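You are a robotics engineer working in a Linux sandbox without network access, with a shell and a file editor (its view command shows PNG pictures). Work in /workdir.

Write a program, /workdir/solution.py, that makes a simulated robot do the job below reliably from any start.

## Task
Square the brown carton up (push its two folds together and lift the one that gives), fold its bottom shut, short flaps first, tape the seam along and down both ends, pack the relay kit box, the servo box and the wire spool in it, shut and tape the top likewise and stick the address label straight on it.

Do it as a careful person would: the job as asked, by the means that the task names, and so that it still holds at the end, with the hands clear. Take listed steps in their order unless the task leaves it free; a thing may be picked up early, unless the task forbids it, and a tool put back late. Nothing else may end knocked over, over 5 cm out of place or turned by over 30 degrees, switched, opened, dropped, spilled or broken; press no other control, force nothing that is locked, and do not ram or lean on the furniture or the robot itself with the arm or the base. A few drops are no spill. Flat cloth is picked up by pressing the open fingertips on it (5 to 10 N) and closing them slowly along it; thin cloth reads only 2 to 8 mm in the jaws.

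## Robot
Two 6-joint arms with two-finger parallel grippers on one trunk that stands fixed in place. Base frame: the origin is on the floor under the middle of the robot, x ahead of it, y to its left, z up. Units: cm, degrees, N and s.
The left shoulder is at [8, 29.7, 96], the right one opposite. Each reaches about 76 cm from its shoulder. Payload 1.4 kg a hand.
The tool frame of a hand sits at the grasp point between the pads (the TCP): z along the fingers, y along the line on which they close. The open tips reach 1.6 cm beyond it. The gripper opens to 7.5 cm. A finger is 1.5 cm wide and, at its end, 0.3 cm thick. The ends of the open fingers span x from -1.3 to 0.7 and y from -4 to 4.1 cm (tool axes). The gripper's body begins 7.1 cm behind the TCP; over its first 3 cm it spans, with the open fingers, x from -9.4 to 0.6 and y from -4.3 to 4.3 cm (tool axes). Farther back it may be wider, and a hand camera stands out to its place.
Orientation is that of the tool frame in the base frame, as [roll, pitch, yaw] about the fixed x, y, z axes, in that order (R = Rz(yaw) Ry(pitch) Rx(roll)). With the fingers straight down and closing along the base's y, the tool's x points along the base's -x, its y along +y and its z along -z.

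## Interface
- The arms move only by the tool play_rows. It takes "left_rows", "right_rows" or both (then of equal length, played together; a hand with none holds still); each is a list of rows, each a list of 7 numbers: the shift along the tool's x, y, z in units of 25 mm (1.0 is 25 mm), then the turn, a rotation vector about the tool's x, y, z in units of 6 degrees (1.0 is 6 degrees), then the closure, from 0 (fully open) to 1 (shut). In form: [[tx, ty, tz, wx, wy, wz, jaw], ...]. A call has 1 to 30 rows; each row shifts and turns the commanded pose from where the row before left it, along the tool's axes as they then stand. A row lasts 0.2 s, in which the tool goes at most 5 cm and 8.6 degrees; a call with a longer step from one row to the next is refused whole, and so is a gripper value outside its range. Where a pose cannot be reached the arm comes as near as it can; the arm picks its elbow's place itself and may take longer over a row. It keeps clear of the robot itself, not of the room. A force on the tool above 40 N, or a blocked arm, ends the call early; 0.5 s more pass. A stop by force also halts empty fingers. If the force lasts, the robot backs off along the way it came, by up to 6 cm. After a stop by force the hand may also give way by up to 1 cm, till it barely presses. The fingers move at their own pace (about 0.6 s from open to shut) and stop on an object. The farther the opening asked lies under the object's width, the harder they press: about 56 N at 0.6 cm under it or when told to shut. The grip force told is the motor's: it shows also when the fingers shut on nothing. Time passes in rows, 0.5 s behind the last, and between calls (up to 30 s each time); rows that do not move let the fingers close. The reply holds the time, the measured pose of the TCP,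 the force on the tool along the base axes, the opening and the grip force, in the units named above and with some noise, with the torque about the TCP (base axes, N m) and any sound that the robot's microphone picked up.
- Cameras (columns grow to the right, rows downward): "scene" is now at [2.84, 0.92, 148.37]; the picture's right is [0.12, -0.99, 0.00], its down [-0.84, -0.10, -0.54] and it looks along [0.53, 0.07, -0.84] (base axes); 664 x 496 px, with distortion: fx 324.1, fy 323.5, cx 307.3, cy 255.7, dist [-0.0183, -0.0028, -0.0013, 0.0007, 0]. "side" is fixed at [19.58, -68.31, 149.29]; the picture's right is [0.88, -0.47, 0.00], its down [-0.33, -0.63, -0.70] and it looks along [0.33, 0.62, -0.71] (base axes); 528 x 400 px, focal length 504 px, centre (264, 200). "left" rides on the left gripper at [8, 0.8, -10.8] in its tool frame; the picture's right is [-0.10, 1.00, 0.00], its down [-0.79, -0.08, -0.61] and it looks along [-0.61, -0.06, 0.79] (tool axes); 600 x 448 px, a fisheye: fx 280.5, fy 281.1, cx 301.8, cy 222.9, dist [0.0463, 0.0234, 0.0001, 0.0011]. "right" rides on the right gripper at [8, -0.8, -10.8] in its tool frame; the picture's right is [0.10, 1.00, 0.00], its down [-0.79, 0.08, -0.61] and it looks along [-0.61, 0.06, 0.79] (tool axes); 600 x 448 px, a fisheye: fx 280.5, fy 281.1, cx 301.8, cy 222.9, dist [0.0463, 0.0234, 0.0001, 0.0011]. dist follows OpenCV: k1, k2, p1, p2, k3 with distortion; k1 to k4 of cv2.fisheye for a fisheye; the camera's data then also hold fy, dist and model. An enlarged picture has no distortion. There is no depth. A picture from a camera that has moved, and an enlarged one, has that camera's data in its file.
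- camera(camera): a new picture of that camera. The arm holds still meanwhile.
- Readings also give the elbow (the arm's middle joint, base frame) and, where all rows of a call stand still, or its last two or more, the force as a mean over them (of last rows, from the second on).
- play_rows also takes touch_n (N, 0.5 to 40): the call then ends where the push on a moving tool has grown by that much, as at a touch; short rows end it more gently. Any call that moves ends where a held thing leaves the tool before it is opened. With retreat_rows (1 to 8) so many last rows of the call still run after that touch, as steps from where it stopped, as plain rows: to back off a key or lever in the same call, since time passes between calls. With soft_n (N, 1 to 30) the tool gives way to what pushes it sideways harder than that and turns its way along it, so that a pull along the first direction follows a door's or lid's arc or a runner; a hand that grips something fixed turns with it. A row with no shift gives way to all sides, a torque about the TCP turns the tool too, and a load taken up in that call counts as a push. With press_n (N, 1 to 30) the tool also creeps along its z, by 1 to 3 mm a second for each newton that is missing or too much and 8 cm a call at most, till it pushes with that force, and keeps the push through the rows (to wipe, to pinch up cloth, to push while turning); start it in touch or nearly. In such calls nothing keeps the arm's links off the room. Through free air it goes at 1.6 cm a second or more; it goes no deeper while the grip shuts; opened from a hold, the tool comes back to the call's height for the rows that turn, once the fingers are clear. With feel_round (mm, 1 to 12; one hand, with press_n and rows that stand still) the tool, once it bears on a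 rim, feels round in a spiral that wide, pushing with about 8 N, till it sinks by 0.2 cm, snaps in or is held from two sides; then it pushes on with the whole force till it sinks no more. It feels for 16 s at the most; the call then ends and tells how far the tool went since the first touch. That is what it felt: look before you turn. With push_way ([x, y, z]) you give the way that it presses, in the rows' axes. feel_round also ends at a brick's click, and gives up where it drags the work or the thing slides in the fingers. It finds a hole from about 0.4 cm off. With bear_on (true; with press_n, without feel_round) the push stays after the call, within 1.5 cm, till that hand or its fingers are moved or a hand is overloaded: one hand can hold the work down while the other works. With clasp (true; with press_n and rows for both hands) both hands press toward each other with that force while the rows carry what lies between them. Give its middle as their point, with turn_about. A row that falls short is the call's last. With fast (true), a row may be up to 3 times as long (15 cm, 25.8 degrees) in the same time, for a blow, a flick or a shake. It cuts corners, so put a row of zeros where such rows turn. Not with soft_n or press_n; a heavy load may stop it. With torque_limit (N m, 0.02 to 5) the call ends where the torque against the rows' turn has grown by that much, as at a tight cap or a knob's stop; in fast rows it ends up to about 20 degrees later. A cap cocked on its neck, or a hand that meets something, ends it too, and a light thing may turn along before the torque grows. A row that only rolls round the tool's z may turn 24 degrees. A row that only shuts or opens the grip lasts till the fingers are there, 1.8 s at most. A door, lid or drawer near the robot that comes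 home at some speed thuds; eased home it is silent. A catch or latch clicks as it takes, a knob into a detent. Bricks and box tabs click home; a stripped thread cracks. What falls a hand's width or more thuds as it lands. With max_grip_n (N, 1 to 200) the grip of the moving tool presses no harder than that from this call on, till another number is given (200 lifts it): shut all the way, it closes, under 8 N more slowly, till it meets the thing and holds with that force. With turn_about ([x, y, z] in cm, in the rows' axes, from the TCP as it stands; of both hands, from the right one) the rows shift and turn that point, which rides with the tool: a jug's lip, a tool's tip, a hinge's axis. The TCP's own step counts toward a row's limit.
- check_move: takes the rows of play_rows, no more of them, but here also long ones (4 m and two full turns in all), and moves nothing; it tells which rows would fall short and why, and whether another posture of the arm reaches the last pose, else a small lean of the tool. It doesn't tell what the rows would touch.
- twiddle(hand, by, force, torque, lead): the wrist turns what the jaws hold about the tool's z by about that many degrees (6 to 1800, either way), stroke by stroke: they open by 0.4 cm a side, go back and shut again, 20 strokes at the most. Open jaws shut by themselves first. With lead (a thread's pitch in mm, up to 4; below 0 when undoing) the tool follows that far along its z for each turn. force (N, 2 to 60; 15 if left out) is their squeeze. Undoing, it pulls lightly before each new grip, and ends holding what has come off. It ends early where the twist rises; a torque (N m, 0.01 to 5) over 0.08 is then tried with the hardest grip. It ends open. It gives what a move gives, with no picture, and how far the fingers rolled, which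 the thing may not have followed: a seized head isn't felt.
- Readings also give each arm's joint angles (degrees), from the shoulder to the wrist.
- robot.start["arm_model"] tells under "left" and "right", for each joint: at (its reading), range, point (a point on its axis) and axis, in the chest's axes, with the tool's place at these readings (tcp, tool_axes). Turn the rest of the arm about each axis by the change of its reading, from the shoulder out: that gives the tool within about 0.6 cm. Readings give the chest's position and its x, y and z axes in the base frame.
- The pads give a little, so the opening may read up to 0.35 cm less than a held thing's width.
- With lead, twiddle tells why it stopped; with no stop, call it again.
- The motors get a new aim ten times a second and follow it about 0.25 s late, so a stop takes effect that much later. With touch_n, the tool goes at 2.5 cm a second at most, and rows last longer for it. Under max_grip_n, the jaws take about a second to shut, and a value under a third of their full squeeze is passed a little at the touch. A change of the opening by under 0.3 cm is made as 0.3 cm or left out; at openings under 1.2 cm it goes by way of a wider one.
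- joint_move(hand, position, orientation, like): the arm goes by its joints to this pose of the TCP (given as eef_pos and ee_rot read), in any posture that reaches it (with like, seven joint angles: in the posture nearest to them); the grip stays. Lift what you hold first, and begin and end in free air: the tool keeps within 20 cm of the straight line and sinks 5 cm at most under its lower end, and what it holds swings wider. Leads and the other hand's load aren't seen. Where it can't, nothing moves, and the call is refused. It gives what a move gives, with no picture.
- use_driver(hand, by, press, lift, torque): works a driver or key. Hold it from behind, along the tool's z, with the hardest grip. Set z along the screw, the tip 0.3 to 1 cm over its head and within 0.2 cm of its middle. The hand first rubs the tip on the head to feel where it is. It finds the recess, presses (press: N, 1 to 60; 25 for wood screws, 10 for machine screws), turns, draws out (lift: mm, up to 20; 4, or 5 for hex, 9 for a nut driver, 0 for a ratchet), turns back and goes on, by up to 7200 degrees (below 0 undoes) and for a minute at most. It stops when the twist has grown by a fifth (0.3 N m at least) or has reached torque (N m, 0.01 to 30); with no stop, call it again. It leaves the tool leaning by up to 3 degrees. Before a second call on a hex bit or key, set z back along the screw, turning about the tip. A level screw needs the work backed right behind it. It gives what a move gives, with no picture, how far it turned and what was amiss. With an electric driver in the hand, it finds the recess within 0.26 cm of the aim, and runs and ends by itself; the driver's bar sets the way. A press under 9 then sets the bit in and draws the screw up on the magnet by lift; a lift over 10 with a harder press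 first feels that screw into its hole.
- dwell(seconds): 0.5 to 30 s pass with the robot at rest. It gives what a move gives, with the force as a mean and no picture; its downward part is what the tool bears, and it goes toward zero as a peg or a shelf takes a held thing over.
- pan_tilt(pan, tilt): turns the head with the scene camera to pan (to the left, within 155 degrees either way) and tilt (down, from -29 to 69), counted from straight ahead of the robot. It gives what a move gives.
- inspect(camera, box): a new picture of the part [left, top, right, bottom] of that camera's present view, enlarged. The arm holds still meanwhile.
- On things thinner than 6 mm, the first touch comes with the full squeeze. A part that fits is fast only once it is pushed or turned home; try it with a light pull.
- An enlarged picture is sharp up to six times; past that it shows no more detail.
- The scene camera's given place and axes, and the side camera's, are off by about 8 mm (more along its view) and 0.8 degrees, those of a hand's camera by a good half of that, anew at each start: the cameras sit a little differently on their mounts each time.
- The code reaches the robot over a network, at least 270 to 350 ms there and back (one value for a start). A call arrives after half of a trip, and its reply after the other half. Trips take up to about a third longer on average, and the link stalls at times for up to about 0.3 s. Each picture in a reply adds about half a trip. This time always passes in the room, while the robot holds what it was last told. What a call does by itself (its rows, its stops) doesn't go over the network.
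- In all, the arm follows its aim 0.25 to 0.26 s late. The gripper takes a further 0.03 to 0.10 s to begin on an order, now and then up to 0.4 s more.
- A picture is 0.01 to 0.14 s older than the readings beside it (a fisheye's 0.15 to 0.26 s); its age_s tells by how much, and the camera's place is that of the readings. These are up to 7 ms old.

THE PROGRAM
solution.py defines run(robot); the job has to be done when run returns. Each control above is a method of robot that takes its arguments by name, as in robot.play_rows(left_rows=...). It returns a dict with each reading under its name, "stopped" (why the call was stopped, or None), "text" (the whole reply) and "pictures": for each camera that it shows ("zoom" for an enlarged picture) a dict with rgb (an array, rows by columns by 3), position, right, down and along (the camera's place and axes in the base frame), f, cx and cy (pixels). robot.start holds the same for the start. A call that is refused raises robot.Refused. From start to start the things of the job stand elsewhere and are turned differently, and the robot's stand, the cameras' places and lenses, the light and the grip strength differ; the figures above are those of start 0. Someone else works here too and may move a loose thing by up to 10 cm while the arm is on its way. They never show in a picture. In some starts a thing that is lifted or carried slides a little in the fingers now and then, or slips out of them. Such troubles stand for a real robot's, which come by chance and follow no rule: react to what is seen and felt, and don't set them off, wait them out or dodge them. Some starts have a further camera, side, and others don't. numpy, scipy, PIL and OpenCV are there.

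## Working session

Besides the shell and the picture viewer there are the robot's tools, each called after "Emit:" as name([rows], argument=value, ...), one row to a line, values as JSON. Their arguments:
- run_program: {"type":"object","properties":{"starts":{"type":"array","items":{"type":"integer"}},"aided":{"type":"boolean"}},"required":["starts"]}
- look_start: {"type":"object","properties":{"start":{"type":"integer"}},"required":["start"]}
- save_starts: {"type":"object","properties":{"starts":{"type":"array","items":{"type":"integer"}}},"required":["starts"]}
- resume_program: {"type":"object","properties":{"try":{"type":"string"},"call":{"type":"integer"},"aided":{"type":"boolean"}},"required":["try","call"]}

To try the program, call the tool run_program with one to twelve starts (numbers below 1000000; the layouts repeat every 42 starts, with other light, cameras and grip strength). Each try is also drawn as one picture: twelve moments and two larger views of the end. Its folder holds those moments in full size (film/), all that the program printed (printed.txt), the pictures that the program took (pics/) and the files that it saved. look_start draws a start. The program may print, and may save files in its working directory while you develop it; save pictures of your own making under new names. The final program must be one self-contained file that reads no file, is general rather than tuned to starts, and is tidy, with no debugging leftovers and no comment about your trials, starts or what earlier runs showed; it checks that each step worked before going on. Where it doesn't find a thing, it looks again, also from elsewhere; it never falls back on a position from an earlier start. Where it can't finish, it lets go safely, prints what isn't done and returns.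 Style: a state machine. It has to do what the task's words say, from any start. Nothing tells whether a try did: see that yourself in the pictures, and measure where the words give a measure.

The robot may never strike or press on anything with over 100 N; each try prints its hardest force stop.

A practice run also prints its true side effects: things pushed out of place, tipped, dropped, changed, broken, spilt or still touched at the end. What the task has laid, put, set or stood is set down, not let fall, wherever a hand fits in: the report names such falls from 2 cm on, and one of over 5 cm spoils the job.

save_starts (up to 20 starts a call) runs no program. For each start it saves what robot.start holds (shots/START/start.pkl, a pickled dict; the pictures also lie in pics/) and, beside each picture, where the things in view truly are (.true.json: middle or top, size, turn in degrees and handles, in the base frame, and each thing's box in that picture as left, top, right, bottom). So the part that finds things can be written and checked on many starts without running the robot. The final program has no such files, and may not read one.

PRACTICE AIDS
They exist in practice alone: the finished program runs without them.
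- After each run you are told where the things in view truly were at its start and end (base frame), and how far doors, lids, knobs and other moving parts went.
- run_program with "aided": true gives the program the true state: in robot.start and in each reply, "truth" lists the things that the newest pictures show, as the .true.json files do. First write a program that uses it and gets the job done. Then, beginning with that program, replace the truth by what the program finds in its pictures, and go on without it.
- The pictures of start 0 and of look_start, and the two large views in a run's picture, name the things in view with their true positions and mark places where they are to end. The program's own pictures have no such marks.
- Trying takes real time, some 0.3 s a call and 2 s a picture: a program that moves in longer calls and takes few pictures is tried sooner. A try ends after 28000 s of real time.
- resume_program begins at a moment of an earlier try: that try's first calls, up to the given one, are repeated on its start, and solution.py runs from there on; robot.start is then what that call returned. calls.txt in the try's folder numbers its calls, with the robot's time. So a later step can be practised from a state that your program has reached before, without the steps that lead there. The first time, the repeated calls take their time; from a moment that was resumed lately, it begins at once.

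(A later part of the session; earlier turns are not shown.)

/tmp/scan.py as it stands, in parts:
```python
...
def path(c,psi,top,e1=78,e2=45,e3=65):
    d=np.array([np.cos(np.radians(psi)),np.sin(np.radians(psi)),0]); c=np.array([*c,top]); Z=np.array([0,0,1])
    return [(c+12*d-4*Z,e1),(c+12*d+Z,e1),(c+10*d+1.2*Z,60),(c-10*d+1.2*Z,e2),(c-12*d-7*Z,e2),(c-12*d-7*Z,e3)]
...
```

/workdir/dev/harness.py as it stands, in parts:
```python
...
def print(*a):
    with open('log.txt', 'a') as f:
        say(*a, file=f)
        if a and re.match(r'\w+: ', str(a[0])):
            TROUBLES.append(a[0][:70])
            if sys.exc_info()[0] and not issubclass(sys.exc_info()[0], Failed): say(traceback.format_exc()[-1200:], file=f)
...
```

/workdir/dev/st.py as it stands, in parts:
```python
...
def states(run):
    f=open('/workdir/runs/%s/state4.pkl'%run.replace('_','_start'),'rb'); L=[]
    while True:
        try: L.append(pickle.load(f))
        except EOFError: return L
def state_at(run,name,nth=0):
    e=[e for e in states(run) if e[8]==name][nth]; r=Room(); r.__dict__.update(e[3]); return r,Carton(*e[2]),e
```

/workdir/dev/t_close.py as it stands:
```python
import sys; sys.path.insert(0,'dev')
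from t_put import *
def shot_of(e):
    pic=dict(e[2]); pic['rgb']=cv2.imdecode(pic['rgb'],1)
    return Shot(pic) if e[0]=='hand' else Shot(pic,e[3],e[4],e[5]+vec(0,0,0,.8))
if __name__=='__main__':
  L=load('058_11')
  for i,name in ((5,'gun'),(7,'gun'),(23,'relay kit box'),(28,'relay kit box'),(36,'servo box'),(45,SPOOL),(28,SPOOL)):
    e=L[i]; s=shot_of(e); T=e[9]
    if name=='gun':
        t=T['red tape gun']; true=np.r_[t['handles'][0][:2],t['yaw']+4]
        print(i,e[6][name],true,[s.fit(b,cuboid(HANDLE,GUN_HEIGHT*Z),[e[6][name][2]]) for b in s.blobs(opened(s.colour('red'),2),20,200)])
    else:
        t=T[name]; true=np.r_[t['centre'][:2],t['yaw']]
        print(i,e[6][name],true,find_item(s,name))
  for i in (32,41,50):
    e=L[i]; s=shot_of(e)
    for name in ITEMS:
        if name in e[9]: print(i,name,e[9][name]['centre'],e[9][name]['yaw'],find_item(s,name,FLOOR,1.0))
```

```bash
cd /workdir; for s in 1 3 5 2 6; do echo "== $s"; cat runs/063_start$s/sq.txt; done
```

```text
== 1
ramp 6 0.0 [53.   3.9 75.2] [ 48.  -30.8  75.5] [ 0.1 -4.1 -5.5]
ramp 12 0.5 [52.9  3.7 75.2] [ 48.  -30.6  75.6] [ 2.9 -9.  -3.6]
ramp 17 0.8 [52.8  3.6 75.3] [ 47.9 -30.4  75.7] [  3.9 -11.4  -3.3]
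ramp 22 1.1 [52.8  3.6 75.3] [ 48.2 -30.1  75.9] [ -2.4 -15.   -3.5]
ramp 27 1.5 [52.8  3.4 75.3] [ 48.1 -29.9  75.9] [  0.6 -20.5  -0.4]
ramp 32 1.9 [52.8  3.4 75.4] [ 48.1 -29.6  76. ] [ -0.8 -22.5  -3.7]
arc 6 0.7 [52.9  3.9 75.3] [ 48.1 -30.2  76.1] [-2.1 -7.4 -3.8]
arc 15 0.7 [53.   4.  75.2] [ 48.4 -30.2  78.4] [-0.6 -8.4 -4.6]
arc 30 1.1 [53.   4.2 75.1] [ 48.6 -29.5  82.1] [ -0.4 -10.1  -2.5]
arc 45 2.1 [53.   4.3 75.1] [ 49.  -28.5  85.1] [ -1.6 -12.9  -0.7]
ramp 6 0.1 [49.   5.3 75.1] [ 49.1 -29.7  75.8] [ 1.4 -4.1 -5.6]
ramp 12 0.4 [49.   5.2 75.1] [ 49.2 -29.5  76. ] [-3.  -8.2 -1.2]
ramp 17 0.7 [49.   5.1 75.2] [ 49.3 -29.3  76.1] [  2.4 -11.6  -3.5]
ramp 22 1.1 [49.   5.1 75.2] [ 49.5 -29.   76.2] [ -3.4 -15.8  -0.1]
ramp 27 1.5 [48.9  4.9 75.3] [ 49.6 -28.8  76.3] [  4.  -19.7  -1.8]
ramp 32 1.8 [48.9  4.9 75.3] [ 49.8 -28.5  76.4] [  0.5 -23.7  -1.5]
arc 6 0.7 [48.9  5.4 75.1] [ 49.8 -29.   76.6] [  3.5 -12.1  -3.8]
arc 15 0.7 [48.9  5.5 75. ] [ 49.7 -29.   78.8] [  5.8 -10.3  -2.6]
arc 30 1.2 [49.   5.5 75.1] [ 49.9 -28.4  82.4] [ 0.5 -9.4 -2.3]
arc 45 2.4 [49.   5.6 75. ] [ 50.8 -27.2  85.7] [  1.6 -12.3  -0.1]
== 3
ramp 6 0.0 [46.7 15.2 74. ] [ 42.9 -20.4  75. ] [-1.1 -4.6 -6.5]
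ramp 12 0.3 [46.6 15.1 74. ] [ 42.9 -20.3  75.2] [ 3.1 -6.4 -3.8]
ramp 17 0.6 [46.6 15.1 74. ] [ 43.  -20.   75.3] [ -1.2 -14.4  -3.9]
ramp 22 0.8 [46.6 15.1 74. ] [ 43.  -19.8  75.4] [ -2.1 -19.2  -2.3]
ramp 27 1.1 [46.6 15.  74. ] [ 43.1 -19.7  75.5] [ -0.2 -19.5  -4.6]
ramp 32 1.4 [46.6 14.9 74.1] [ 43.2 -19.4  75.6] [  0.7 -26.7   0.8]
arc 6 0.5 [46.7 15.3 74. ] [ 43.3 -20.   75.8] [-2.2 -8.7 -4.6]
arc 15 0.5 [46.7 15.3 74. ] [ 43.2 -19.9  77.9] [ -1.  -11.   -4.8]
arc 30 0.9 [46.7 15.4 73.9] [ 43.5 -19.4  81.3] [ -0.5 -11.1  -2.8]
arc 45 1.7 [46.7 15.5 73.9] [ 43.3 -18.5  84.3] [ -0.9 -14.8   0. ]
ramp 6 0.0 [47.9 16.4 73.7] [ 43.1 -19.2  75. ] [ 1.7 -5.  -5.6]
ramp 12 0.3 [47.8 16.3 73.7] [ 43.2 -19.1  75.2] [-1.2 -7.4 -4.9]
ramp 17 0.6 [47.8 16.2 73.7] [ 43.2 -18.9  75.3] [  2.7 -13.3  -2.5]
ramp 22 0.9 [47.8 16.1 73.7] [ 43.2 -18.7  75.3] [ -5.9 -19.3   1.6]
ramp 27 1.1 [47.7 16.1 73.8] [ 43.5 -18.6  75.5] [ -9.7 -22.2   2. ]
ramp 32 1.4 [47.7 16.  73.8] [ 43.5 -18.3  75.6] [  2.9 -25.5  -1.3]
arc 6 0.6 [47.8 16.4 73.7] [ 43.5 -18.8  75.8] [  2.6 -13.7  -4.4]
arc 15 0.5 [47.9 16.5 73.7] [ 43.2 -18.7  77.8] [ 3.2 -8.2 -3.6]
arc 30 0.9 [47.9 16.6 73.7] [ 43.2 -18.2  81.1] [ -1.2 -11.7  -3.1]
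arc 45 1.7 [47.9 16.6 73.6] [ 43.3 -17.4  84.2] [ -1.3 -14.6  -1.3]
== 5
ramp 6 0.0 [44.2 -0.1 75.2] [ 49.2 -34.9  74.8] [ 3.  -6.  -5.5]
ramp 12 0.4 [44.2 -0.3 75.3] [ 49.  -34.6  74.8] [  3.2 -11.3  -3.6]
ramp 17 0.7 [44.2 -0.4 75.4] [ 48.9 -34.4  74.9] [ -0.7 -13.3  -1.1]
ramp 22 1.0 [44.3 -0.3 75.4] [ 48.8 -34.2  74.9] [ -0.2 -16.7  -0.8]
ramp 27 1.3 [44.4 -0.4 75.5] [ 48.5 -33.9  74.8] [  6.2 -21.9  -2.6]
ramp 32 1.6 [44.5 -0.4 75.5] [ 48.3 -33.7  74.9] [  4.3 -26.1   0.9]
arc 6 0.6 [44.5  0.  75.3] [ 48.3 -34.3  75.1] [ 2.1 -8.7 -2.4]
arc 15 0.6 [44.5  0.1 75.3] [ 48.8 -34.2  77.4] [ 1.4 -8.5 -3.4]
arc 30 1.1 [44.5  0.2 75.2] [ 49.4 -33.5  81.2] [ 2.1 -9.6 -2.4]
arc 45 2.1 [44.5  0.2 75.2] [ 50.1 -32.4  84.7] [  2.7 -12.9   0.2]
ramp 6 0.0 [44.7  1.3 75.2] [ 49.  -33.6  74.7] [ 3.  -4.7 -4.7]
ramp 12 0.4 [44.7  1.2 75.3] [ 48.9 -33.4  74.8] [ 3.4 -8.7 -4.2]
ramp 17 0.7 [44.7  1.1 75.4] [ 48.7 -33.2  74.8] [  6.4 -14.   -2. ]
ramp 22 1.0 [44.7  1.  75.4] [ 48.5 -33.   74.7] [  6.7 -18.9  -3.1]
ramp 27 1.3 [44.7  1.  75.5] [ 48.4 -32.7  74.7] [  2.8 -21.4  -2.2]
ramp 32 1.6 [44.8  1.  75.5] [ 48.3 -32.5  74.7] [  4.3 -26.6  -0.4]
arc 6 0.6 [44.9  1.4 75.3] [ 48.4 -33.1  74.9] [  4.6 -11.5  -1.5]
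arc 15 0.6 [44.8  1.4 75.3] [ 49.  -33.   77.4] [ 0.9 -9.5 -4.5]
arc 30 1.1 [44.9  1.5 75.2] [ 49.5 -32.2  81.4] [  4.9 -10.3  -1.1]
arc 45 2.2 [44.9  1.5 75.2] [ 50.3 -31.1  84.9] [  3.7 -12.4   0.1]
== 2
ramp 6 0.0 [53.7  4.1 74.1] [ 51.  -31.8  75.1] [ 0.6 -3.9 -5.3]
ramp 12 0.5 [53.6  3.9 74.1] [ 50.9 -31.5  75.2] [  5.5 -10.   -3.9]
ramp 17 0.8 [53.6  3.9 74.1] [ 51.  -31.2  75.3] [ -2.4 -13.5  -2.9]
ramp 22 1.1 [53.7  3.9 74.2] [ 51.  -30.9  75.3] [  0.3 -18.1  -3.2]
ramp 27 1.4 [53.8  3.9 74.2] [ 50.9 -30.6  75.3] [ -0.3 -19.2  -2.4]
ramp 32 1.8 [53.7  3.8 74.2] [ 50.8 -30.3  75.3] [ -2.4 -24.4  -1.4]
arc 6 0.7 [53.9  4.3 74.1] [ 50.8 -30.9  75.5] [-2.4 -9.4 -3.4]
arc 15 0.7 [54.   4.4 74. ] [ 51.1 -30.8  77.9] [ 2.8 -8.9 -3.6]
arc 30 1.3 [54.   4.4 74. ] [ 51.6 -30.3  81.7] [  0.6 -10.1  -3.3]
arc 45 2.2 [54.1  4.6 74. ] [ 52.2 -29.1  85. ] [  0.  -13.4  -0.9]
ramp 6 0.0 [53.8  4.4 74.1] [ 50.9 -31.5  75.2] [-0.2 -4.4 -5.2]
ramp 12 0.4 [53.7  4.3 74.1] [ 50.9 -31.2  75.2] [ 0.9 -8.8 -3.4]
ramp 17 0.8 [53.7  4.2 74.1] [ 50.9 -30.9  75.3] [  5.5 -14.3  -2.6]
ramp 22 1.1 [53.7  4.2 74.1] [ 50.9 -30.6  75.3] [  0.2 -18.1  -4. ]
ramp 27 1.4 [53.7  4.1 74.2] [ 50.8 -30.4  75.4] [  4.7 -22.2  -3.3]
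ramp 32 1.7 [53.7  4.1 74.2] [ 50.8 -30.   75.4] [ -1.1 -24.8  -0.1]
arc 6 0.7 [53.9  4.5 74.1] [ 50.8 -30.6  75.5] [  2.1 -11.9  -2. ]
arc 15 0.8 [53.9  4.6 74.1] [ 51.1 -30.5  77.9] [ -0.8 -10.   -3.6]
arc 30 1.3 [53.9  4.7 74. ] [ 51.4 -29.9  81.6] [ -1.1 -10.   -3.5]
arc 45 4.2 [54.   4.7 74. ] [ 51.8 -27.   84.9] [ 0.5 -4.1 -3.1]
== 6
ramp 6 0.0 [35.5 -0.2 74.2] [ 40.2 -35.9  75. ] [ 0.6 -4.9 -4.4]
ramp 12 0.4 [35.5 -0.3 74.2] [ 40.  -35.7  75.1] [ 0.9 -7.  -0.3]
ramp 17 0.7 [35.4 -0.4 74.3] [ 40.  -35.4  75.1] [  2.5 -13.7  -0.3]
ramp 22 1.0 [35.5 -0.5 74.4] [ 39.9 -35.2  75.1] [  1.9 -17.4  -1.4]
ramp 27 1.2 [35.4 -0.6 74.4] [ 40.1 -35.1  75.1] [  1.  -18.3   1.7]
ramp 32 1.6 [35.5 -0.7 74.5] [ 39.8 -34.8  75. ] [  5.8 -25.6  -0.2]
arc 6 0.7 [35.4 -0.3 74.2] [ 40.2 -35.3  75.4] [  0.1 -11.2  -1.8]
arc 15 0.8 [35.5 -0.2 74.2] [ 40.5 -35.1  77.8] [ 1.2 -9.4 -2.7]
arc 30 1.4 [35.5 -0.2 74.2] [ 41.1 -34.4  81.7] [  2.2 -10.4  -2.9]
arc 45 2.5 [35.5 -0.1 74.2] [ 41.8 -33.2  85.4] [  2.1 -11.9   0.2]
ramp 6 0.1 [41.   1.  74.2] [ 39.1 -35.   75. ] [ 0.6 -3.6 -4.5]
ramp 12 0.5 [41.1  0.8 74.3] [ 38.9 -34.8  75. ] [ 3.6 -9.  -1.2]
ramp 17 0.8 [41.2  0.9 74.3] [ 38.6 -34.5  74.9] [ -2.4 -11.2   1.5]
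ramp 22 1.2 [41.5  0.9 74.4] [ 38.1 -34.1  74.8] [  0.2 -15.1   1.5]
ramp 27 1.6 [41.7  1.1 74.4] [ 37.4 -33.6  74.6] [ -1.1 -18.3   1.3]
ramp 32 2.0 [42.   1.2 74.5] [ 36.8 -33.2  74.5] [ -3.7 -22.3   3.4]
arc 6 1.1 [42.   1.6 74.3] [ 37.3 -33.7  74.9] [  0.9 -10.5  -3. ]
arc 15 1.1 [41.7  1.4 74.3] [ 38.8 -33.7  77.6] [ 0.1 -7.7 -2.9]
arc 30 2.3 [41.5  1.3 74.2] [ 39.  -32.5  81.3] [ 0.  -5.  -2.9]
arc 45 4.6 [41.5  1.3 74.2] [ 38.9 -30.3  84.5] [-0.6 -5.  -2.2]
```

```bash
cd /workdir; cat dev/harness.py; for s in 2 13 18 15; do echo "== $s"; cut -c1-220 runs/063_start$s/log.txt | head -50; done
```

```text
# ================================================================ DEV HARNESS (not part of the final program)
import os, glob, pickle, copyreg, time, traceback
np.set_printoptions(precision=1, suppress=True, linewidth=200, legacy='1.25')
def startno():
    m = re.search(r'start(\d+)', os.getcwd()); return int(m.group(1)) if m else 0
def sig(r): return np.r_[r['time_s'] / 5, r['left_eef_pos'], r['right_eef_pos'], r['left_grip_width'], r['right_grip_width']]
def dump(c): return c and (c.place, c.tilt, c.corner, c.flaps, c.contents)
def show(c): return '%s t%d c%.0f f%s' % (c.place, c.tilt, c.corner, c.flaps.round().astype(int))
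class Spy:
    def __init__(s, robot): s.robot, s.start, s.Refused, s.n, s.truth, s.fresh, s.heard = robot, robot.start, robot.Refused, 0, {}, {}, []
    def __getattr__(s, name):
        def call(**k):
            s.n += 1; r = getattr(s.robot, name)(**k)
            if r.get('pictures'):
                s.fresh = {t['name']: t for t in r.get('truth') or []}; s.truth.update(s.fresh)
                for kind, pic in r['pictures'].items(): s.job.log(kind, pic)
            if r.get('stopped') and 'touch' not in r['stopped'] and 'as was asked' not in r['stopped']: print('  STOP@%d' % s.n, r['stopped'][:110])
            if 'out of reach' in r['text'] or 'would meet' in r['text']: print('  SHORT@%d' % s.n, [l for l in r['text'].split('\n') if 'reach' in l or 'meet' in l][0][:230], [np.round(r[h + '_joint angles']) for h in HANDS])
            s.heard += [l[7:] for l in r['text'].split('\n') if l.startswith('heard')]
            return r
        return call
NAMES = ['brown carton' + (' %s wall' % w if w != 'front' else '') for w in ('front', 'right', 'back', 'left')] + \
        ['brown carton %s %s flap' % (w, e) for e in ('bottom', 'top') for w in ('front', 'right', 'back', 'left')]
def true_carton(T, expected, flipped):
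    have = [k for k in range(12) if NAMES[k] in T and 'centre' in T[NAMES[k]]]
    if len(have) < 2: return None
    P = np.array([T[NAMES[k]]['centre'] for k in have]); old = expected.other_end().flaps if flipped else expected.flaps
    fl = [T[NAMES[k]]['now'] if k in have else None for k in range(4, 12)]
    fl = [f if f is not None else (fl[(k + 2) % 4 + k // 4 * 4] or old[k]) for k, f in enumerate(fl)]
    cs = [180 - T[n]['now'] if 'back' in n else T[n]['now'] for n in NAMES[1:4] if n in T]
    corner = cs[0] if cs else expected.corner
    best = None
    for tilt in (0, 90, -90, 180):
        M = Carton(vec(0, 0, 0), tilt, corner, fl).middles[have]; a, b = M - M.mean(0), P - P.mean(0)
        h = np.degrees(np.arctan2((a[:, 0] * b[:, 1] - a[:, 1] * b[:, 0]).sum(), (a[:, :2] * b[:, :2]).sum()))
        t = P.mean(0) - rz(h) @ M.mean(0); e = np.abs(M @ rz(h).T + [t[0], t[1], 0] - P).mean()
        if best is None or e < best[0]: best = (e, Carton(vec(t[0], t[1], h), tilt, corner, fl))
    c = best[1].other_end() if flipped else best[1]
    if best[0] > .3: print('   (truth misfit %.1f)' % best[0])
    if c.tilt == 0: return c.facing(expected.place[2])
    if c.tilt == -expected.tilt: c = Carton(c.place + vec(0, 0, 180), -c.tilt, c.corner, c.flaps[[2, 3, 0, 1, 6, 7, 4, 5]])
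    return c.but(place=vec(*c.place[:2], expected.place[2] + wrap(c.place[2] - expected.place[2])))
class DevJob(Job):
    def log(s, kind, pic):
        pic = dict(pic); pic['rgb'] = cv2.imencode('.jpg', pic['rgb'], [1, 95])[1]
        with open('looks.pkl', 'ab') as f:
            pickle.dump(('hand' if kind in HANDS else kind, s.machine.state, pic, s.eyes.mount, s.eyes.grey, np.vstack([s.arms.balls(h) for h in HANDS]), dict(s.room.places),
                         {h: s.arms.pose(h) for h in HANDS}, dump(s.carton), s.robot.fresh, dict(n=s.robot.n, cam=kind, aim=dict(s.arms.aim), opening={h: s.arms.opening(h) for h in HANDS}, bottom_done=s.bottom_done,
                         held={h: (v.name, tuple(v.grip), v.place) for h, v in s.held.items()})), f)
    def look(s, *guesses, **k):
        before = s.carton
        shot = Job.look(s, *guesses, **k)
        t = true_carton(s.robot.fresh, s.carton, s.bottom_done)
        if VERBOSE and np.abs(before.points - s.carton.points).max() > .6: print('  see', show(s.carton), 'off', s.carton.place - before.place)
        if t is not None and np.abs(t.points - s.carton.points)[:4].max() > .8: print('  TRUE', show(t), 'seen', show(s.carton))
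        elif t is not None and np.abs(t.flaps - s.carton.flaps)[:4].max() > 4: print('  true flaps', t.flaps[:4].round().astype(int))
        if s.carton.contents or s.machine.state == 'check_in': print('  in', *['%s%s' % (n[:3], np.r_[(np.array(s.robot.fresh[n]['centre']) - s.carton.at(0, 0, -DEPTH / 2)) @ s.carton.R, wrap(s.robot.fresh[n]['yaw'] - s.carton.place[2], 180), s.robot.fresh[n].get('tilt', 0)]) for n in ITEMS if n in s.robot.fresh and np.linalg.norm(s.robot.fresh[n]['centre'] - s.carton.centre) < 12])
        return shot
    def close_look(s, hand, name):
        off = Job.close_look(s, hand, name); print('  close', name[:5], off[:2]); return off
    def bring(s, *a, **k):
        t = time.process_time(); p = Job.bring(s, *a, **k); print('  bring', s.carton.place, '%.1f cpu%.0f' % (p.score, time.process_time() - t)); return p
    def save(s):
        s.arms.play({LEFT: [s.arms.aim[LEFT]]})
        d = {k: v for k, v in s.__dict__.items() if k not in ('robot', 'arms', 'eyes', 'room', 'carton', 'held', 'machine')}
        v = s.eyes.view
        with open('state4.pkl', 'ab') as f:
            pickle.dump((sig(s.arms.reply), d, dump(s.carton), s.room.__dict__, (s.arms.aim, s.arms.jaw, s.arms.load, s.arms.astray), (s.eyes.mount, s.eyes.grey, v and v.picture), s.robot.n,
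                         {h: (v.name, tuple(v.grip), v.place) for h, v in s.held.items()}, s.machine.state), f)
    def restore(s):
        for f in sorted(glob.glob('/workdir/runs/*_start%d/state4.pkl' % startno()))[::-1]:
            with open(f, 'rb') as fh:
                while True:
                    try: e = pickle.load(fh)
                    except EOFError: break
                    if np.abs(e[0] - sig(s.robot.start)).max() < .5:
                        s.__dict__.update(e[1]); s.carton = e[2] and Carton(*e[2]); s.room.__dict__.update(e[3])
                        s.arms.aim, s.arms.jaw, s.arms.load, s.arms.astray = e[4]; s.eyes.mount, s.eyes.grey, pic = e[5]; s.eyes.view = pic and s.eyes._shot(pic); s.robot.n = e[6]
                        s.held = {h: Held(v[0], Grip(*v[1]), v[2]) for h, v in e[7].items()}; s.machine.state = e[8]
                        return True
        print('NO SAVED STATE')
say = print
def print(*a):
    with open('log.txt', 'a') as f:
        say(*a, file=f)
        if a and re.match(r'\w+: ', str(a[0])):
            TROUBLES.append(a[0][:70])
            if sys.exc_info()[0] and not issubclass(sys.exc_info()[0], Failed): say(traceback.format_exc()[-1200:], file=f)
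import sys
TROUBLES = []
_go0, _sight0 = Stroke.go, Stroke.sight
def _go1(s, x, z, e, push=(0, 0), step=0.5):
    r = _go0(s, x, z, e, push, step)
    with open('tape.txt', 'a') as f: say('@%d go %.1f %.1f e%d %s sd%.1f m%s' % (s.arms.robot.n, x, z, e, vec(*push), s.side, (s.roller() - s.carton.on_top(0, 0)) @ s.carton.R), *re.findall('heard:(.*)', s.arms.reply['text']), file=f)
    return r
def _sight1(s): _sight0(s); print('  aside %.1f' % s.aside)
Stroke.go, Stroke.sight = _go1, _sight1
def LOG(what, value, shrink, arms):
    with open('sq.txt', 'a') as f: say(what, value, '%.1f' % shrink, arms.point(LEFT), arms.point(RIGHT), np.array(arms.reply['right_force']), file=f)
def run(robot):
    spy = Spy(robot); spy.job = job = DevJob(spy); job.machine = m = Machine(job)
    if robot.start['time_s'] > 0: job.restore()
    RESUMED(job); t0 = time.time()
    stop = lambda: STOP_AT in (m.state, (m.state, job.bottom_done))
    try:
        while m.state and not stop() and sum(m.failures.values()) <= MAX_FAILS:
            job.save(); print('%s @%d t=%d' % (m.state, spy.n, job.arms.reply['time_s']), *Counter(' '.join(spy.heard).replace(',', '').split()).items()); spy.heard.clear()
            m.step()
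    except Exception: print(traceback.format_exc()[-900:])
    job.save(); print('end %s @%d t=%d real=%d cpu=%d' % (m.state, spy.n, job.arms.reply['time_s'], time.time() - t0, time.process_time()), *spy.heard)
    say('end', m.state, job.bottom_done, TROUBLES[:4])
    if QUIET: robot.pan_tilt(pan=150, tilt=-25)
VERBOSE, STOP_AT, MAX_FAILS, QUIET = True, 'never', 2.9, True
RESUMED = lambda job: None
== 2
survey @1 t=1
  see [ 52.2 -15.5 -93.7] t90 c2 f[0 0 0 0 0 0 0 0] off [-0.4 -0.2 -0.9]
square_up @12 t=19
  see [ 52.3 -14.8 -95.2] t90 c2 f[0 0 0 0 0 0 0 0] off [ 0.   0.7 -1.5]
square_up: the carton stayed flat
square_up @41 t=77
  see [ 53.  -12.  -95.5] t90 c47 f[0 0 0 0 0 0 0 0] off [ 0.7  2.8 -0.3]
stand_up @76 t=175
  see [ 56.3 -12.1 -86.5] t90 c58 f[0 0 0 0 0 0 0 0] off [ 3.3 -0.1  9. ]
stand_up: the flap was missed
end stand_up @86 t=204 real=250 cpu=22
== 13
survey @1 t=1
square_up @12 t=19
  see [ 40.2 -17.1 -83.1] t90 c2 f[0 0 0 0 0 0 0 0] off [ 0.6 -1.   6.6]
square_up @21 t=51
  see [ 40.3 -17.4 -80.9] t90 c2 f[0 0 0 0 0 0 0 0] off [ 0.1 -0.3  2.2]
square_up @30 t=82
square_up @39 t=112
square_up @48 t=141
square_up @56 t=167
square_up @65 t=195
square_up @73 t=224
square_up @81 t=252
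square_up @90 t=280
square_up @98 t=306
square_up @106 t=333
square_up @114 t=358
square_up @122 t=385
square_up @130 t=413
square_up @138 t=440
square_up @146 t=468
square_up @154 t=493
square_up @162 t=520
square_up @170 t=547
square_up @178 t=574
square_up @186 t=602
square_up @194 t=630
square_up @202 t=656
square_up @210 t=688
Not done: the step "square_up" and those after it.
end None @213 t=696 real=920 cpu=190
== 18
survey @1 t=1
  see [ 31.4 -14.7 -92.7] t90 c2 f[0 0 0 0 0 0 0 0] off [ 0.   0.6 -1.8]
square_up @12 t=20
square_up: there is no room to square the carton up
square_up @13 t=22
square_up: there is no room to square the carton up
end square_up @15 t=26 real=40 cpu=9
== 15
survey @1 t=1
  see [ 42.8 -14.2 -83.4] t90 c2 f[0 0 0 0 0 0 0 0] off [-0.5 -0.3 -0.6]
square_up @12 t=20
  see [ 42.1 -14.6 -79.5] t90 c2 f[0 0 0 0 0 0 0 0] off [-0.8 -0.5  3.9]
square_up @20 t=47
square_up @29 t=76
  see [ 41.7 -14.8 -78. ] t90 c2 f[0 0 0 0 0 0 0 0] off [-0.2  0.   1.5]
square_up @37 t=103
square_up @45 t=129
square_up @53 t=155
square_up @61 t=180
square_up @69 t=207
square_up @77 t=233
square_up @85 t=259
square_up @93 t=284
square_up @101 t=311
square_up @109 t=336
square_up @117 t=362
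  see [ 41.2 -10.7 -68.7] t90 c52 f[0 0 0 0 0 0 0 0] off [-0.3  4.3  6.9]
stand_up @152 t=469
  see [ 37.   -6.9 -80.8] t0 c54 f[0 1 0 1 0 0 0 0] off [-1.  -0.9  0.6]
true_up @163 t=506
  bring [ 37.   -6.9 -80.8] 1.8 cpu1
  see [ 38.   -7.5 -98.6] t0 c91 f[ 0  2 -2  2  0  0  0  0] off [ 1.  -0.6  0. ]
end fold_short @175 t=541 real=683 cpu=132
```

```bash
cd /workdir; cat src/b_arm.py src/g_room.py src/e_carton.py
```

```text
# ---------------------------------------------------------------- the arms: kinematics and shape

LIMITS = np.array([[-148, 173], [-88, 118], [2, 175], [-88, 88], [2, 178], [-118, 118]], float)
STIFFNESS = vec(280, 280, 280, 13.5, 13.5, 13.5)        # of the joints, N m / rad
LEVERS = vec(55, 55, 45, 30, 25, 18)                    # cm that the hand sweeps per radian of a joint
TIP = vec(0, 0, 1.6)                                    # the fingertips in the tool frame
DOWN = np.diag([-1.0, 1.0, -1.0])                       # fingers down, hand camera toward the robot
PLATE = Box([0, 0, 81.5], [15.5, 45, 5.3])              # the arms stand on it
BODY = [Box([0, 0, 81.3], [17, 42, 5]), Box([-7, 0, 115], [6, 6, 35], corner=6),
        *[Box([4.5, y, 95], [8.8, 8.8, 9], corner=8.8) for y in (-30, 30)]]
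FINGER = np.array([(.4, .15, 1.4, .25), (-.3, .15, 1.4, .25), (.4, .35, 0, .4), (-1.4, .35, 0, .4),
                   (.1, .7, -2, .75), (-1.4, .7, -2, .75), (-2.8, .7, -2, .75), (-.3, 1.2, -4.2, 1.2),
                   (-2.8, 1.2, -4.2, 1.2), (-5.3, 1.2, -4.2, 1.2), (-7.8, 1.4, -5.8, 1.3)])
PALM = np.array([(x, y, -7.5, 1.5) for x in (-8, -5.5, -3, -.4) for y in (-3.1, 0, 3.1)]
                + [(-4.2, 0, z, 2.9) for z in (-10.5, -13.5, -16.6)] + [(-7.7, 0, -9.5, 1.8)]
                + [(x, 0, -12.2, .9) for x in (0, 2, 4, 6)] + [(9, 0, -12, 1.9)])
TIP_BALLS, FINGER_BALLS = 8, 22                         # so many leading balls of a hand are fingertips and fingers
UP_TO_WRIST = slice(-10)


def shoulder_base(hand):
    return vec(6, 30 * SIGN[hand], 96)


def forward(hand, q):
    """Joint points, joint axes, TCP and tool axes for joint angles (..., 6)."""
    q, s = np.asarray(q, float), SIGN[hand]
    a = [q[..., k, None] for k in range(6)]
    out = cos(a[0]) * X - s * sin(a[0]) * Y
    across = np.cross(Z, out)
    base = shoulder_base(hand) + 0 * out
    shoulder = base + 2 * out
    elbow = shoulder + 26.4 * (sin(a[1]) * out + cos(a[1]) * Z)
    fore = a[1] + a[2]
    wrist = elbow + 24.5 * (sin(fore) * out + cos(fore) * Z) + 6 * (sin(fore) * Z - cos(fore) * out)
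    pitch = fore + a[3] - 90
    link, up = cos(pitch) * out - sin(pitch) * Z, sin(pitch) * out + cos(pitch) * Z
    hub = wrist + 7.4 * link
    z = sin(a[4]) * link - s * cos(a[4]) * across
    x = -cos(a[5]) * up + s * sin(a[5]) * np.cross(z, up)
    points = np.stack([base, shoulder, elbow, wrist, hub, hub], -2)
    axes = np.stack([-s * Z + 0 * out, across, across, across, s * up, -s * z], -2)
    return points, axes, hub + 16.63 * z + 4.4 * x, np.stack([x, np.cross(z, x), z], -1)


def inverse(hand, p, R):
    """Joint angles for tool poses, and how many degrees they keep from the joints' ends."""
    s, x, z = SIGN[hand], R[..., 0], R[..., 2]
    hub = p - 4.4 * x - 16.63 * z - shoulder_base(hand)
    radius = np.hypot(hub[..., 0], hub[..., 1])
    out = hub * vec(1, 1, 0) / radius[..., None]
    pitch = np.arctan2(-z[..., 2], (z * out).sum(-1))
    side = np.arcsin(np.clip((z * np.cross(Z, out)).sum(-1), -1, 1))
    r, h = radius - 2 - 7.4 * np.cos(pitch), hub[..., 2] + 7.4 * np.sin(pitch)
    upper, fore = 26.4, np.hypot(24.5, 6)
    bend = np.arccos(np.clip((r * r + h * h - upper ** 2 - fore ** 2) / (2 * upper * fore), -1, cos(16)))
    q2 = np.arctan2(r, h) - np.arctan2(fore * np.sin(bend), upper + fore * np.cos(bend))
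    q4 = bend + np.arctan2(6, 24.5)
    x0 = -np.sin(pitch)[..., None] * out - np.cos(pitch)[..., None] * Z
    roll = np.arctan2((x * np.cross(z, x0)).sum(-1), (x * x0).sum(-1))
    q = np.degrees(np.stack([-s * np.arctan2(hub[..., 1], hub[..., 0]), q2, q4,
                             wrap(np.pi / 2 + pitch - q2 - q4, 2 * np.pi), np.pi / 2 + s * side, -s * roll], -1))
    stretch = 8 * (upper + fore - 0.5 - np.hypot(r, h))
    return q, np.minimum(joint_room(q), stretch)


def joint_room(q):
    return np.minimum(q - LIMITS[:, 0], LIMITS[:, 1] - q).min(-1)


def nearest_pose(hand, q):
    """The tool's pose at joint angles that are kept off their ends."""
    return forward(hand, np.clip(q, *(LIMITS + (1, -1)).T))[2:]


def hand_balls(opening, load=()):
    finger = FINGER + vec(0, opening / 2, 0, 0)
    both = np.stack([finger, finger * vec(1, -1, 1, 1)], 1).reshape(-1, 4)
    return np.vstack([both, PALM, np.reshape(load, (-1, 4))])


def arm_balls(hand, q, opening=0.0, load=()):
    """Balls (..., n, 4) that cover the hand, what it carries, and the arm."""
    points, axes, p, R = forward(hand, q)
    local = hand_balls(opening, load)
    shoulder, elbow, wrist, hub = (points[..., k, :] for k in (1, 2, 3, 4))
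    across, up = axes[..., 1, :], SIGN[hand] * axes[..., 4, :]
    crook = elbow + 6 * np.cross(unit(wrist - elbow), across)
    links = [(hub + k * up, 3.2) for k in (4, 7)] + [(wrist + k * across, 3.3) for k in (-1.5, 1.5)]
    links += [((wrist + hub) / 2 + 5 * up, 3.0)]
    links += [(crook + (wrist - crook) * k, 3.7) for k in (0, .2, .4, .6, .8)]
    links += [(shoulder + (elbow - shoulder) * k, 4.3) for k in (.2, .4, .6, .8, 1)]
    centres = np.concatenate([p[..., None, :] + local[:, :3] @ np.swapaxes(R, -1, -2),
                              np.stack([c for c, _ in links], -2)], -2)
    radii = np.r_[local[:, 3], [r for _, r in links]]
    return np.concatenate([centres, np.broadcast_to(radii[:, None], centres.shape[:-1] + (1,))], -1)


def pressing(hand, pose, force, at=TIP):
    """The pose to command so that the soft joints stand at `pose` while the point `at` pushes with `force`."""
    q = inverse(hand, *pose)[0]
    points, axes, p, R = forward(hand, q)
    torque = np.cross(axes, (p + R @ at - points) / 100) @ np.asarray(force, float)
    return nearest_pose(hand, q + np.degrees(torque / STIFFNESS))


def pointing(yaw, pitch, roll=0):
    """Tool axes with the fingers toward `yaw`, `pitch` below level; at roll 0 the hand camera is underneath."""
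    return rz(yaw) @ ry(np.asarray(pitch) - 90) @ DOWN @ rz(roll)


def tip_at(point, R):
    return point - R @ TIP, R


# ---------------------------------------------------------------- what stands where

SOLIDS = {                                              # centre, half sizes and corner radius, in a thing's own axes
    **{name: [(half[2] * Z, half, half[0] * (name == SPOOL))] for name, (_, half) in ITEMS.items()},
    'label': [((3.4, 0, 3.8), (5.1, 6, 3.8), 0), ((0, 0, FEED_HEIGHT), (5.7, 3.8, 0.1), 0)],
    'gun': [((0, 0, 2.5), (6.3, 1.1, 2.5), 0), ((12.9, 1.45, 3), (5.3, 5.3, 3), 5.3), ((19.5, -2.3, 2.9), (5, 3.6, 2.9), 1)],
    'leaflet': [((11 + 1.2 * k, 0, 2.2 + 4.4 * k), (11 - 0.4 * k, 22, 2.3), 0) for k in range(6)],
    'wall': [((0, 20, 30), (150, 20, 80), 0)],
}


class Room:
    """The places (x, y, heading) of the things, and of the table's near edge, heading across the table."""

    def __init__(self):
        self.places, self.edge = {}, None

    def boxes(self, *without):
        boxes = [Box([50, 0, TABLE - 20], [200, 200, 20])]
        for name, place in self.places.items():
            if name not in without:
                boxes += [Box(placed(np.array(c, float), place), half, rz(place[2]), corner) for c, half, corner in SOLIDS[name]]
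        return boxes

    def on_table(self, points):
        return (points - vec(*self.edge[:2], TABLE)) @ rz(self.edge[2])[:, 0]

    def footing(self, carton):
        """How far the middles of the panels that the carton rests on lie inside the table's edge."""
        return self.on_table(carton.feet()).min()

    def room_round(self, carton):
        """How far the carton keeps from the things, the robot and the table's edge."""
        return min(gap(np.insert(carton.frame(), 3, 0, axis=-1), self.boxes()[1:] + [PLATE]), self.footing(carton) + 0.5)

    def lets_through(self, course):
        need = min(0.8, self.room_round(course[0]) - 0.3)
        return all(self.room_round(carton) > need for carton in course[1:])


class Courses:
    """Candidate courses of poses (candidate, step) for one hand, with the room (cm) that the tightest pose of each leaves.

    Six degrees of a joint's play count as a centimetre."""

    def __init__(self, hand, p, R, cost=0.0, opening=0.0, load=()):
        self.hand, self.opening, self.load = hand, opening, load
        self.p = np.broadcast_to(p, np.broadcast_shapes(p.shape, R.shape[:-1]))
        self.R = np.broadcast_to(R, self.p.shape + (3,))
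        self.q, spare = inverse(hand, self.p, self.R)
        self.room = np.minimum(spare, 84 - np.abs(self.q[..., 4] - 90)).min(-1) / 6
        self.cost, self.checks = cost + 0 * self.room, []
        self.clear(BODY, part=UP_TO_WRIST, slack=0.3)

    def clear(self, boxes, steps=slice(None), part=slice(None), weight=1.0, slack=0.0):
        """Asks that a part of the arm keeps clear of the boxes at some steps."""
        self.checks.append((boxes, steps, part, weight, slack))
        return self

    def ranked(self, count=1, enough=2.0):
        """The best courses; the checks are made lazily, most promising courses first."""
        hope = np.minimum(self.room, enough) - self.cost
        order = [k for k in np.argsort(-hope) if self.room[k] > 0]
        found = []
        for first in range(0, len(order), 60):
            some = order[first:first + 60]
            if len(found) == count and found[-1].score >= hope[some[0]]:
                break
            balls, room = arm_balls(self.hand, self.q[some], self.opening, self.load), self.room[some]
            for boxes, steps, part, weight, slack in self.checks:
                alive = room > 0
                if alive.any():
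                    room[alive] = np.minimum(room[alive], weight * (gap(balls[alive][:, steps, part], boxes).min(-1) + slack))
            found += [Plan(min(r, enough) - self.cost[k], {self.hand: list(zip(self.p[k], self.R[k]))}, b, k)
                      for k, r, b in zip(some, room, balls) if r > 0]
            found = sorted(found, key=lambda plan: -plan.score)[:count]
        return found

    def best(self, enough=2.0):
        return (self.ranked(1, enough) or [None])[0]


Plan = namedtuple('Plan', 'score poses balls number goal', defaults=(None,) * 3)     # poses: a course for each hand
FINGERS, BEYOND_TIPS, BEYOND_FINGERS = slice(TIP_BALLS, FINGER_BALLS), slice(TIP_BALLS, None), slice(FINGER_BALLS, None)


def top(plans, goal=None):
    best = max((plan for plan in plans if plan), key=lambda plan: plan.score, default=None)
    return best._replace(goal=goal) if best and goal else best


def best_pair(first, second, count, goal=None):
    """The best two courses that keep the hands apart when they are played together."""
    ones = first.ranked(count)
    twos = second.ranked(count) if ones else []
    best = None
    for a, b in sorted(((a, b) for a in ones for b in twos), key=lambda two: -two[0].score - two[1].score)[:200]:
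        apart = ball_gap(a.balls, b.balls).min() - 0.5
        score = min(a.score, b.score, apart)
        if apart > 0 and (best is None or score > best.score):
            best = Plan(score, {**a.poses, **b.poses}, goal=goal)
            if score < apart:
                break
    return best


# ---------------------------------------------------------------- the carton

LENGTH, WIDTH, DEPTH, FLAP, BOARD = 21.0, 15.0, 10.1, 7.5, 0.33
FLOOR = 2 * BOARD
LONG, SHORT = [0, 2], [1, 3]                            # numbers of the walls
WALLS, FLAPS, FAR_FLAPS = range(4), range(4, 8), range(8, 12)       # numbers of the panels


class Carton:
    """Four walls, hinged to a parallelogram, with four flaps at each end; it rests on the table at (x, y, heading).

    Its x runs along the seam and its z to the end that is being worked on; `tilt` turns it about x, to 90 when it lies on
    a long wall. `corner` is 2 when it is flat and 90 when it is square. Flaps are open at 0 and shut at 90; the first four
    belong to the working end. `contents` holds the places of the packed things in the carton's own axes."""

    def __init__(self, place, tilt=0.0, corner=90.0, flaps=(0,) * 8, contents=()):
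        self.place, self.tilt, self.corner, self.flaps = np.array(place, float), tilt, corner, np.array(flaps, float)
        self.R, self.contents = rz(place[2]) @ rx(tilt), dict(contents)
        across = vec(cos(corner), sin(corner), 0)
        way = np.tile([X, across, -X, -across], (3, 1))
        out, up, short = np.cross(way, Z), np.repeat([1, 1, -1], 4)[:, None] * Z, np.arange(12) % 2
        angle = np.r_[np.zeros(4), self.flaps][:, None]
        along, face = cos(angle) * up - sin(angle) * out, cos(angle) * out + sin(angle) * up
        flap = np.arange(12) > 3
        hinges = np.tile([-WIDTH * across, LENGTH * X, WIDTH * across, -LENGTH * X], (3, 1)) / 2
        hinges += up * np.where(flap, DEPTH / 2 - BOARD * short, -DEPTH / 2)[:, None]
        self.half = np.c_[np.where(short, WIDTH, LENGTH) / 2 - 0.2 * flap * (1 + short), np.full(12, BOARD / 2),
                          np.where(flap, FLAP, DEPTH) / 2]
        self.axes = self.R @ np.stack([np.cross(face, along), face, along], -1)
        middles = (hinges + along * self.half[:, 2:] + face * BOARD / 2) @ self.R.T
        points = middles[:, None] + (CUBE * self.half[:, None]) @ np.swapaxes(self.axes, 1, 2)
        self.centre = vec(place[0], place[1], TABLE - points[..., 2].min())
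        self.hinges, self.middles, self.points = self.centre + hinges @ self.R.T, self.centre + middles, self.centre + points

    def but(self, **changes):
        return Carton(**{**{key: getattr(self, key) for key in ('place', 'tilt', 'corner', 'flaps', 'contents')}, **changes})

    def folded(self, walls, angle):
        flaps = self.flaps.copy()
        flaps[walls] = angle
        return self.but(flaps=flaps)

    def toward(self, goal, share):
        return self.but(**{key: (1 - share) * getattr(self, key) + share * getattr(goal, key) for key in ('place', 'tilt', 'corner')})

    def half_turned(self):
        """The same standing carton, counted from its opposite wall."""
        return self.but(place=self.place + vec(0, 0, 180), flaps=self.flaps[[2, 3, 0, 1, 6, 7, 4, 5]],
                        contents={name: -place for name, place in self.contents.items()})

    def facing(self, course):
        """The same standing carton, with a heading within 90 degrees of `course`."""
        carton = self if abs(wrap(self.place[2] - course)) <= 90 else self.half_turned()
        return carton.but(place=vec(*self.place[:2], course + wrap(carton.place[2] - course)))

    def other_end(self):
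        """The same carton, with the other end as the working end."""
        return Carton(self.place, wrap(self.tilt + 180), 180 - self.corner, self.flaps[[6, 5, 4, 7, 2, 1, 0, 3]])

    def at(self, *local):
        return self.centre + self.R @ local

    def on_top(self, x, y, z=0.0):
        """A point counted from the middle of the shut working end."""
        return self.at(x, y, z + DEPTH / 2 + BOARD)

    def loose_flaps(self, refolded):
        """The flaps that show from above, with the angles at which each may stand."""
        if self.tilt or self.flaps[LONG].min() > 80:
            return {}
        shown = LONG if self.flaps[LONG].max() > 30 else WALLS
        if refolded:
            return {k: np.arange(-40, 92 if k in LONG else 130, 3.0) for k in shown}
        return {k: np.arange(-24, 25, 3.0) for k in shown if self.flaps[k] < 30}

    def outward(self, wall):
        return self.axes[wall, :, 1]

    def panels(self, numbers=range(12), padding=0.0):
        """Boxes for the panels, padded on the outside."""
        return [Box(self.middles[k] + padding / 2 * self.axes[k, :, 1], self.half[k] + padding / 2 * Y, self.axes[k]) for k in numbers]

    def hull(self):
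        local = (self.points.reshape(-1, 3) - self.centre) @ self.R
        return Box(self.at(*(local.max(0) + local.min(0)) / 2), np.ptp(local, axis=0) / 2, self.R)

    def feet(self):
        return self.middles[self.points[..., 2].min(1) < TABLE + 1.5]

    def frame(self):
        """Points along the edges of the panels."""
        shares = np.array([(x, 0, z) for x in np.linspace(-1, 1, 7) for z in (-1, 1)] + [(-1, 0, 0), (1, 0, 0)])
        return (self.middles[:, None] + (shares * self.half[:, None]) @ np.swapaxes(self.axes, 1, 2)).reshape(-1, 3)
```

```bash
cd /workdir; python3 dev/looks.py 063_13 | head -12; python3 dev/looks.py 063_2 | tail -8; python3 dev/looks.py 063_20; cat dev/st.py; cat dev/mock2.py | head -80
```

```text
063_13 0:survey@4W 1:survey@6W 2:survey@8W 3:survey@10W 4:survey@11 5:square_up@15 6:square_up@20 7:square_up@23 8:square_up@29 9:square_up@32 10:square_up@38 11:square_up@41 12:square_up@47 13:square_up@50 14:square_up@55 15:square_up@58 16:square_up@64 17:square_up@67 18:square_up@72 19:square_up@75 20:square_up@80 21:square_up@83 22:square_up@89 23:square_up@92 24:square_up@97 25:square_up@100 26:square_up@105 27:square_up@108 28:square_up@113 29:square_up@116 30:square_up@121 31:square_up@124 32:square_up@129 33:square_up@132 34:square_up@137 35:square_up@140 36:square_up@145 37:square_up@148 38:square_up@153 39:square_up@156 40:square_up@161 41:square_up@164 42:square_up@169 43:square_up@172 44:square_up@177 45:square_up@180 46:square_up@185 47:square_up@188 48:square_up@193 49:square_up@196 50:square_up@201 51:square_up@204 52:square_up@209 53:None@211
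063_2 0:survey@4W 1:survey@6W 2:survey@8W 3:survey@10W 4:survey@11 5:square_up@14 6:square_up@39 7:square_up@40 8:square_up@42 9:square_up@44 10:square_up@75 11:stand_up@78 12:stand_up@85
063_20 0:survey@4W 1:survey@6W 2:survey@8W 3:survey@10W 4:survey@13W 5:survey@15W 6:survey@17W 7:survey@19W
import sys,pickle; sys.path.insert(0,'/workdir/dev')
from t_close import *
from builtins import print
def states(run):
    f=open('/workdir/runs/%s/state4.pkl'%run.replace('_','_start'),'rb'); L=[]
    while True:
        try: L.append(pickle.load(f))
        except EOFError: return L
def state_at(run,name,nth=0):
    e=[e for e in states(run) if e[8]==name][nth]; r=Room(); r.__dict__.update(e[3]); return r,Carton(*e[2]),e
"""kinematic dry run of solution.py (dev build) on layouts: python3 dev/mock2.py STATE s1 s2 ..."""
import sys,os,tempfile,time,types,io,contextlib
sys.path.insert(0,'/workdir/dev')
import layouts
import numpy as np
M=types.ModuleType('sol'); exec(compile(open('/workdir/solution.py').read(),'/workdir/solution.py','exec'),M.__dict__)
from scipy.spatial.transform import Rotation
class Robot:
    class Refused(Exception): pass
    def __init__(s):
        s.P={h:M.forward(h,M.RAISED)[2:] for h in M.HANDS}; s.j={h:0 for h in M.HANDS}; s.t=0; s.start=s.rep()
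    def rep(s,stopped=None):
        r=dict(time_s=s.t,stopped=stopped,text='heard: rip, snap',pictures={})
        for h in M.HANDS:
            r[h+'_eef_pos']=list(s.P[h][0]); r[h+'_ee_rot']=list(Rotation.from_matrix(s.P[h][1]).as_euler('xyz',degrees=True)); r[h+'_grip_width']=max(.3,7.5*(1-s.j[h])); r[h+'_grip_force']=0; r[h+'_force']=[0,0,0]; r[h+'_torque']=[0,0,0]
        return r
    def play_rows(s,**k):
        for h in M.HANDS:
            for w in k.get(h+'_rows',[]):
                assert np.linalg.norm(w[:3])<=2.001 and np.linalg.norm(w[3:6])<=8.6/6 and 0<=w[6]<=1,w
                p,R=s.P[h]; s.P[h]=(p+R@w[:3]*2.5,R@M.turn(np.array(w[3:6])*6)); s.j[h]=w[6]
                m=M.inverse(h,*s.P[h])[1]
                if m<0:
                    s.bad=min(getattr(s,'bad',0),m)
                    if os.environ.get('WHY'): import traceback; print([(f.name,f.lineno) for f in traceback.extract_stack()[1:-2]],h,M.inverse(h,*s.P[h])[0])
        s.t+=.8+.2*max(len(k.get(h+'_rows',[])) for h in M.HANDS)
        return s.rep()
    def dwell(s,seconds): s.t+=seconds; return s.rep()
class MockJob(M.Job):
    def look(s,expected): s.carton=expected; s.robot.t+=1.5
    def bring(s,*a,**k):
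        p=M.Job.bring(s,*a,**k); print(' [%s %.1f]'%(s.carton.place.round(0),p.score),end=''); return p
if os.path.exists('/workdir/dev/mock_extra.py'): exec(open('/workdir/dev/mock_extra.py').read())
for n in map(int,sys.argv[2:]):
    job=MockJob(Robot()); r,flat=layouts.layout(n); job.room.places,job.room.edge=r.places,r.edge; job.carton=M.Carton(flat.place,90,2); job.gun_home=r.places['gun']; job.packer='right' if n==21 else 'left'
    st='square_up'; print(n,end=''); c0=time.process_time()
    for k in range(60):
        if not st or st==sys.argv[1]: break
        t0=time.process_time(); print(' |',st,end='')
        try: st=getattr(job,st)()
        except M.Failed as e: print(' FAILED',e,end=''); break
        if time.process_time()-t0>6: print(' (%.0fs)'%(time.process_time()-t0),end='')
        if getattr(job.robot,'bad',0): print(' REACH%.0f'%job.robot.bad,end=''); job.robot.bad=0
    print('  t=%d cpu=%d'%(job.robot.t,time.process_time()-c0),flush=True)
```

```bash
cd /workdir; ls runs/063_start13 runs/063_start13/film | head -40; cat runs/063_start13/calls.txt | sed -n 12,24p | cut -c1-260; cat runs/063_start10/log.txt | cut -c1-200
```

```text
runs/063_start13:
calls.txt
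film
film.png
log.txt
looks.pkl
pics
printed.txt
solution.py
state4.pkl

runs/063_start13/film:
00_0s.png
01_12s.png
02_40s.png
03_82s.png
04_112s.png
05_150s.png
06_205s.png
07_264s.png
08_333s.png
09_450s.png
10_561s.png
11_700s.png
12 19.9 s play_rows
13 29.3 s play_rows
14 34.0 s play_rows
15 34.5 s inspect
16 37.4 s play_rows
17 39.9 s play_rows
18 41.9 s play_rows
19 47.7 s play_rows
20 48.1 s inspect
21 51.8 s play_rows
22 61.0 s play_rows
23 61.4 s inspect
24 64.8 s play_rows
survey @1 t=0
  see [ 38.6 -12.8 -85.3] t90 c2 f[0 0 0 0 0 0 0 0] off [-0.5 -0.3 -0.6]
square_up @12 t=20
  see [ 38.8  -8.7 -85.3] t90 c50 f[0 0 0 0 0 0 0 0] off [0.2 4.1 0. ]
stand_up @46 t=115
  see [ 45.8  -8.5 -79. ] t90 c57 f[0 0 0 0 0 0 0 0] off [7.  0.2 6.3]
stand_up: the flap was missed
stand_up @57 t=150
  see [ 37.6  -4.1 -84.1] t0 c70 f[-1  1 -1  0  0  0  0  0] off [-0.4 -1.1 -0.6]
true_up @71 t=189
  bring [ 37.6  -4.1 -84.1] 1.8 cpu1
  see [ 38.4  -3.4 -95. ] t0 c89 f[ 0 -2 -1  3  0  0  0  0] off [ 0.7  0.8 -0.9]
end fold_short @83 t=223 real=284 cpu=35
```

```bash
cd /workdir; python3 dev/looks.py 063_13:9,11,13 3; cp view/m.png view/a.png; python3 dev/looks.py 063_2:11,12 2; cp view/m.png view/b.png;  python3 dev/looks.py 063_20:0,1,2,3 2; cp view/m.png view/c.png; python3 - <<'E'
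import sys; sys.path.insert(0,'dev')
from st import *
for e in states('063_13')[1:8]: print(e[8], e[2][0])
r,c,e=state_at('063_13','square_up',3); print(r.places, r.edge)
E
```

```text
square_up [ 39.6 -16.1 -89.7]
square_up [ 40.2 -17.1 -83.1]
square_up [ 40.3 -17.4 -80.9]
square_up [ 40.3 -17.4 -80.9]
square_up [ 40.4 -17.7 -80.3]
square_up [ 40.4 -17.7 -80. ]
square_up [ 40.4 -17.7 -80. ]
{'gun': array([ 32.2, -46.1,   3.2]), 'label': array([50.7, 12.6,  1.1]), 'relay kit box': array([41.5,  7.7,  3. ]), 'servo box': array([33.4, 30.2, 74.3]), 'wire spool': array([ 28.9,   6. , 157.5]), 'wall': array([21.2, 42.9, -0.6]), 'leaflet': array([ 61.9, -21.1,  -0.6])} [20.8 -0.2 -0.6]
```

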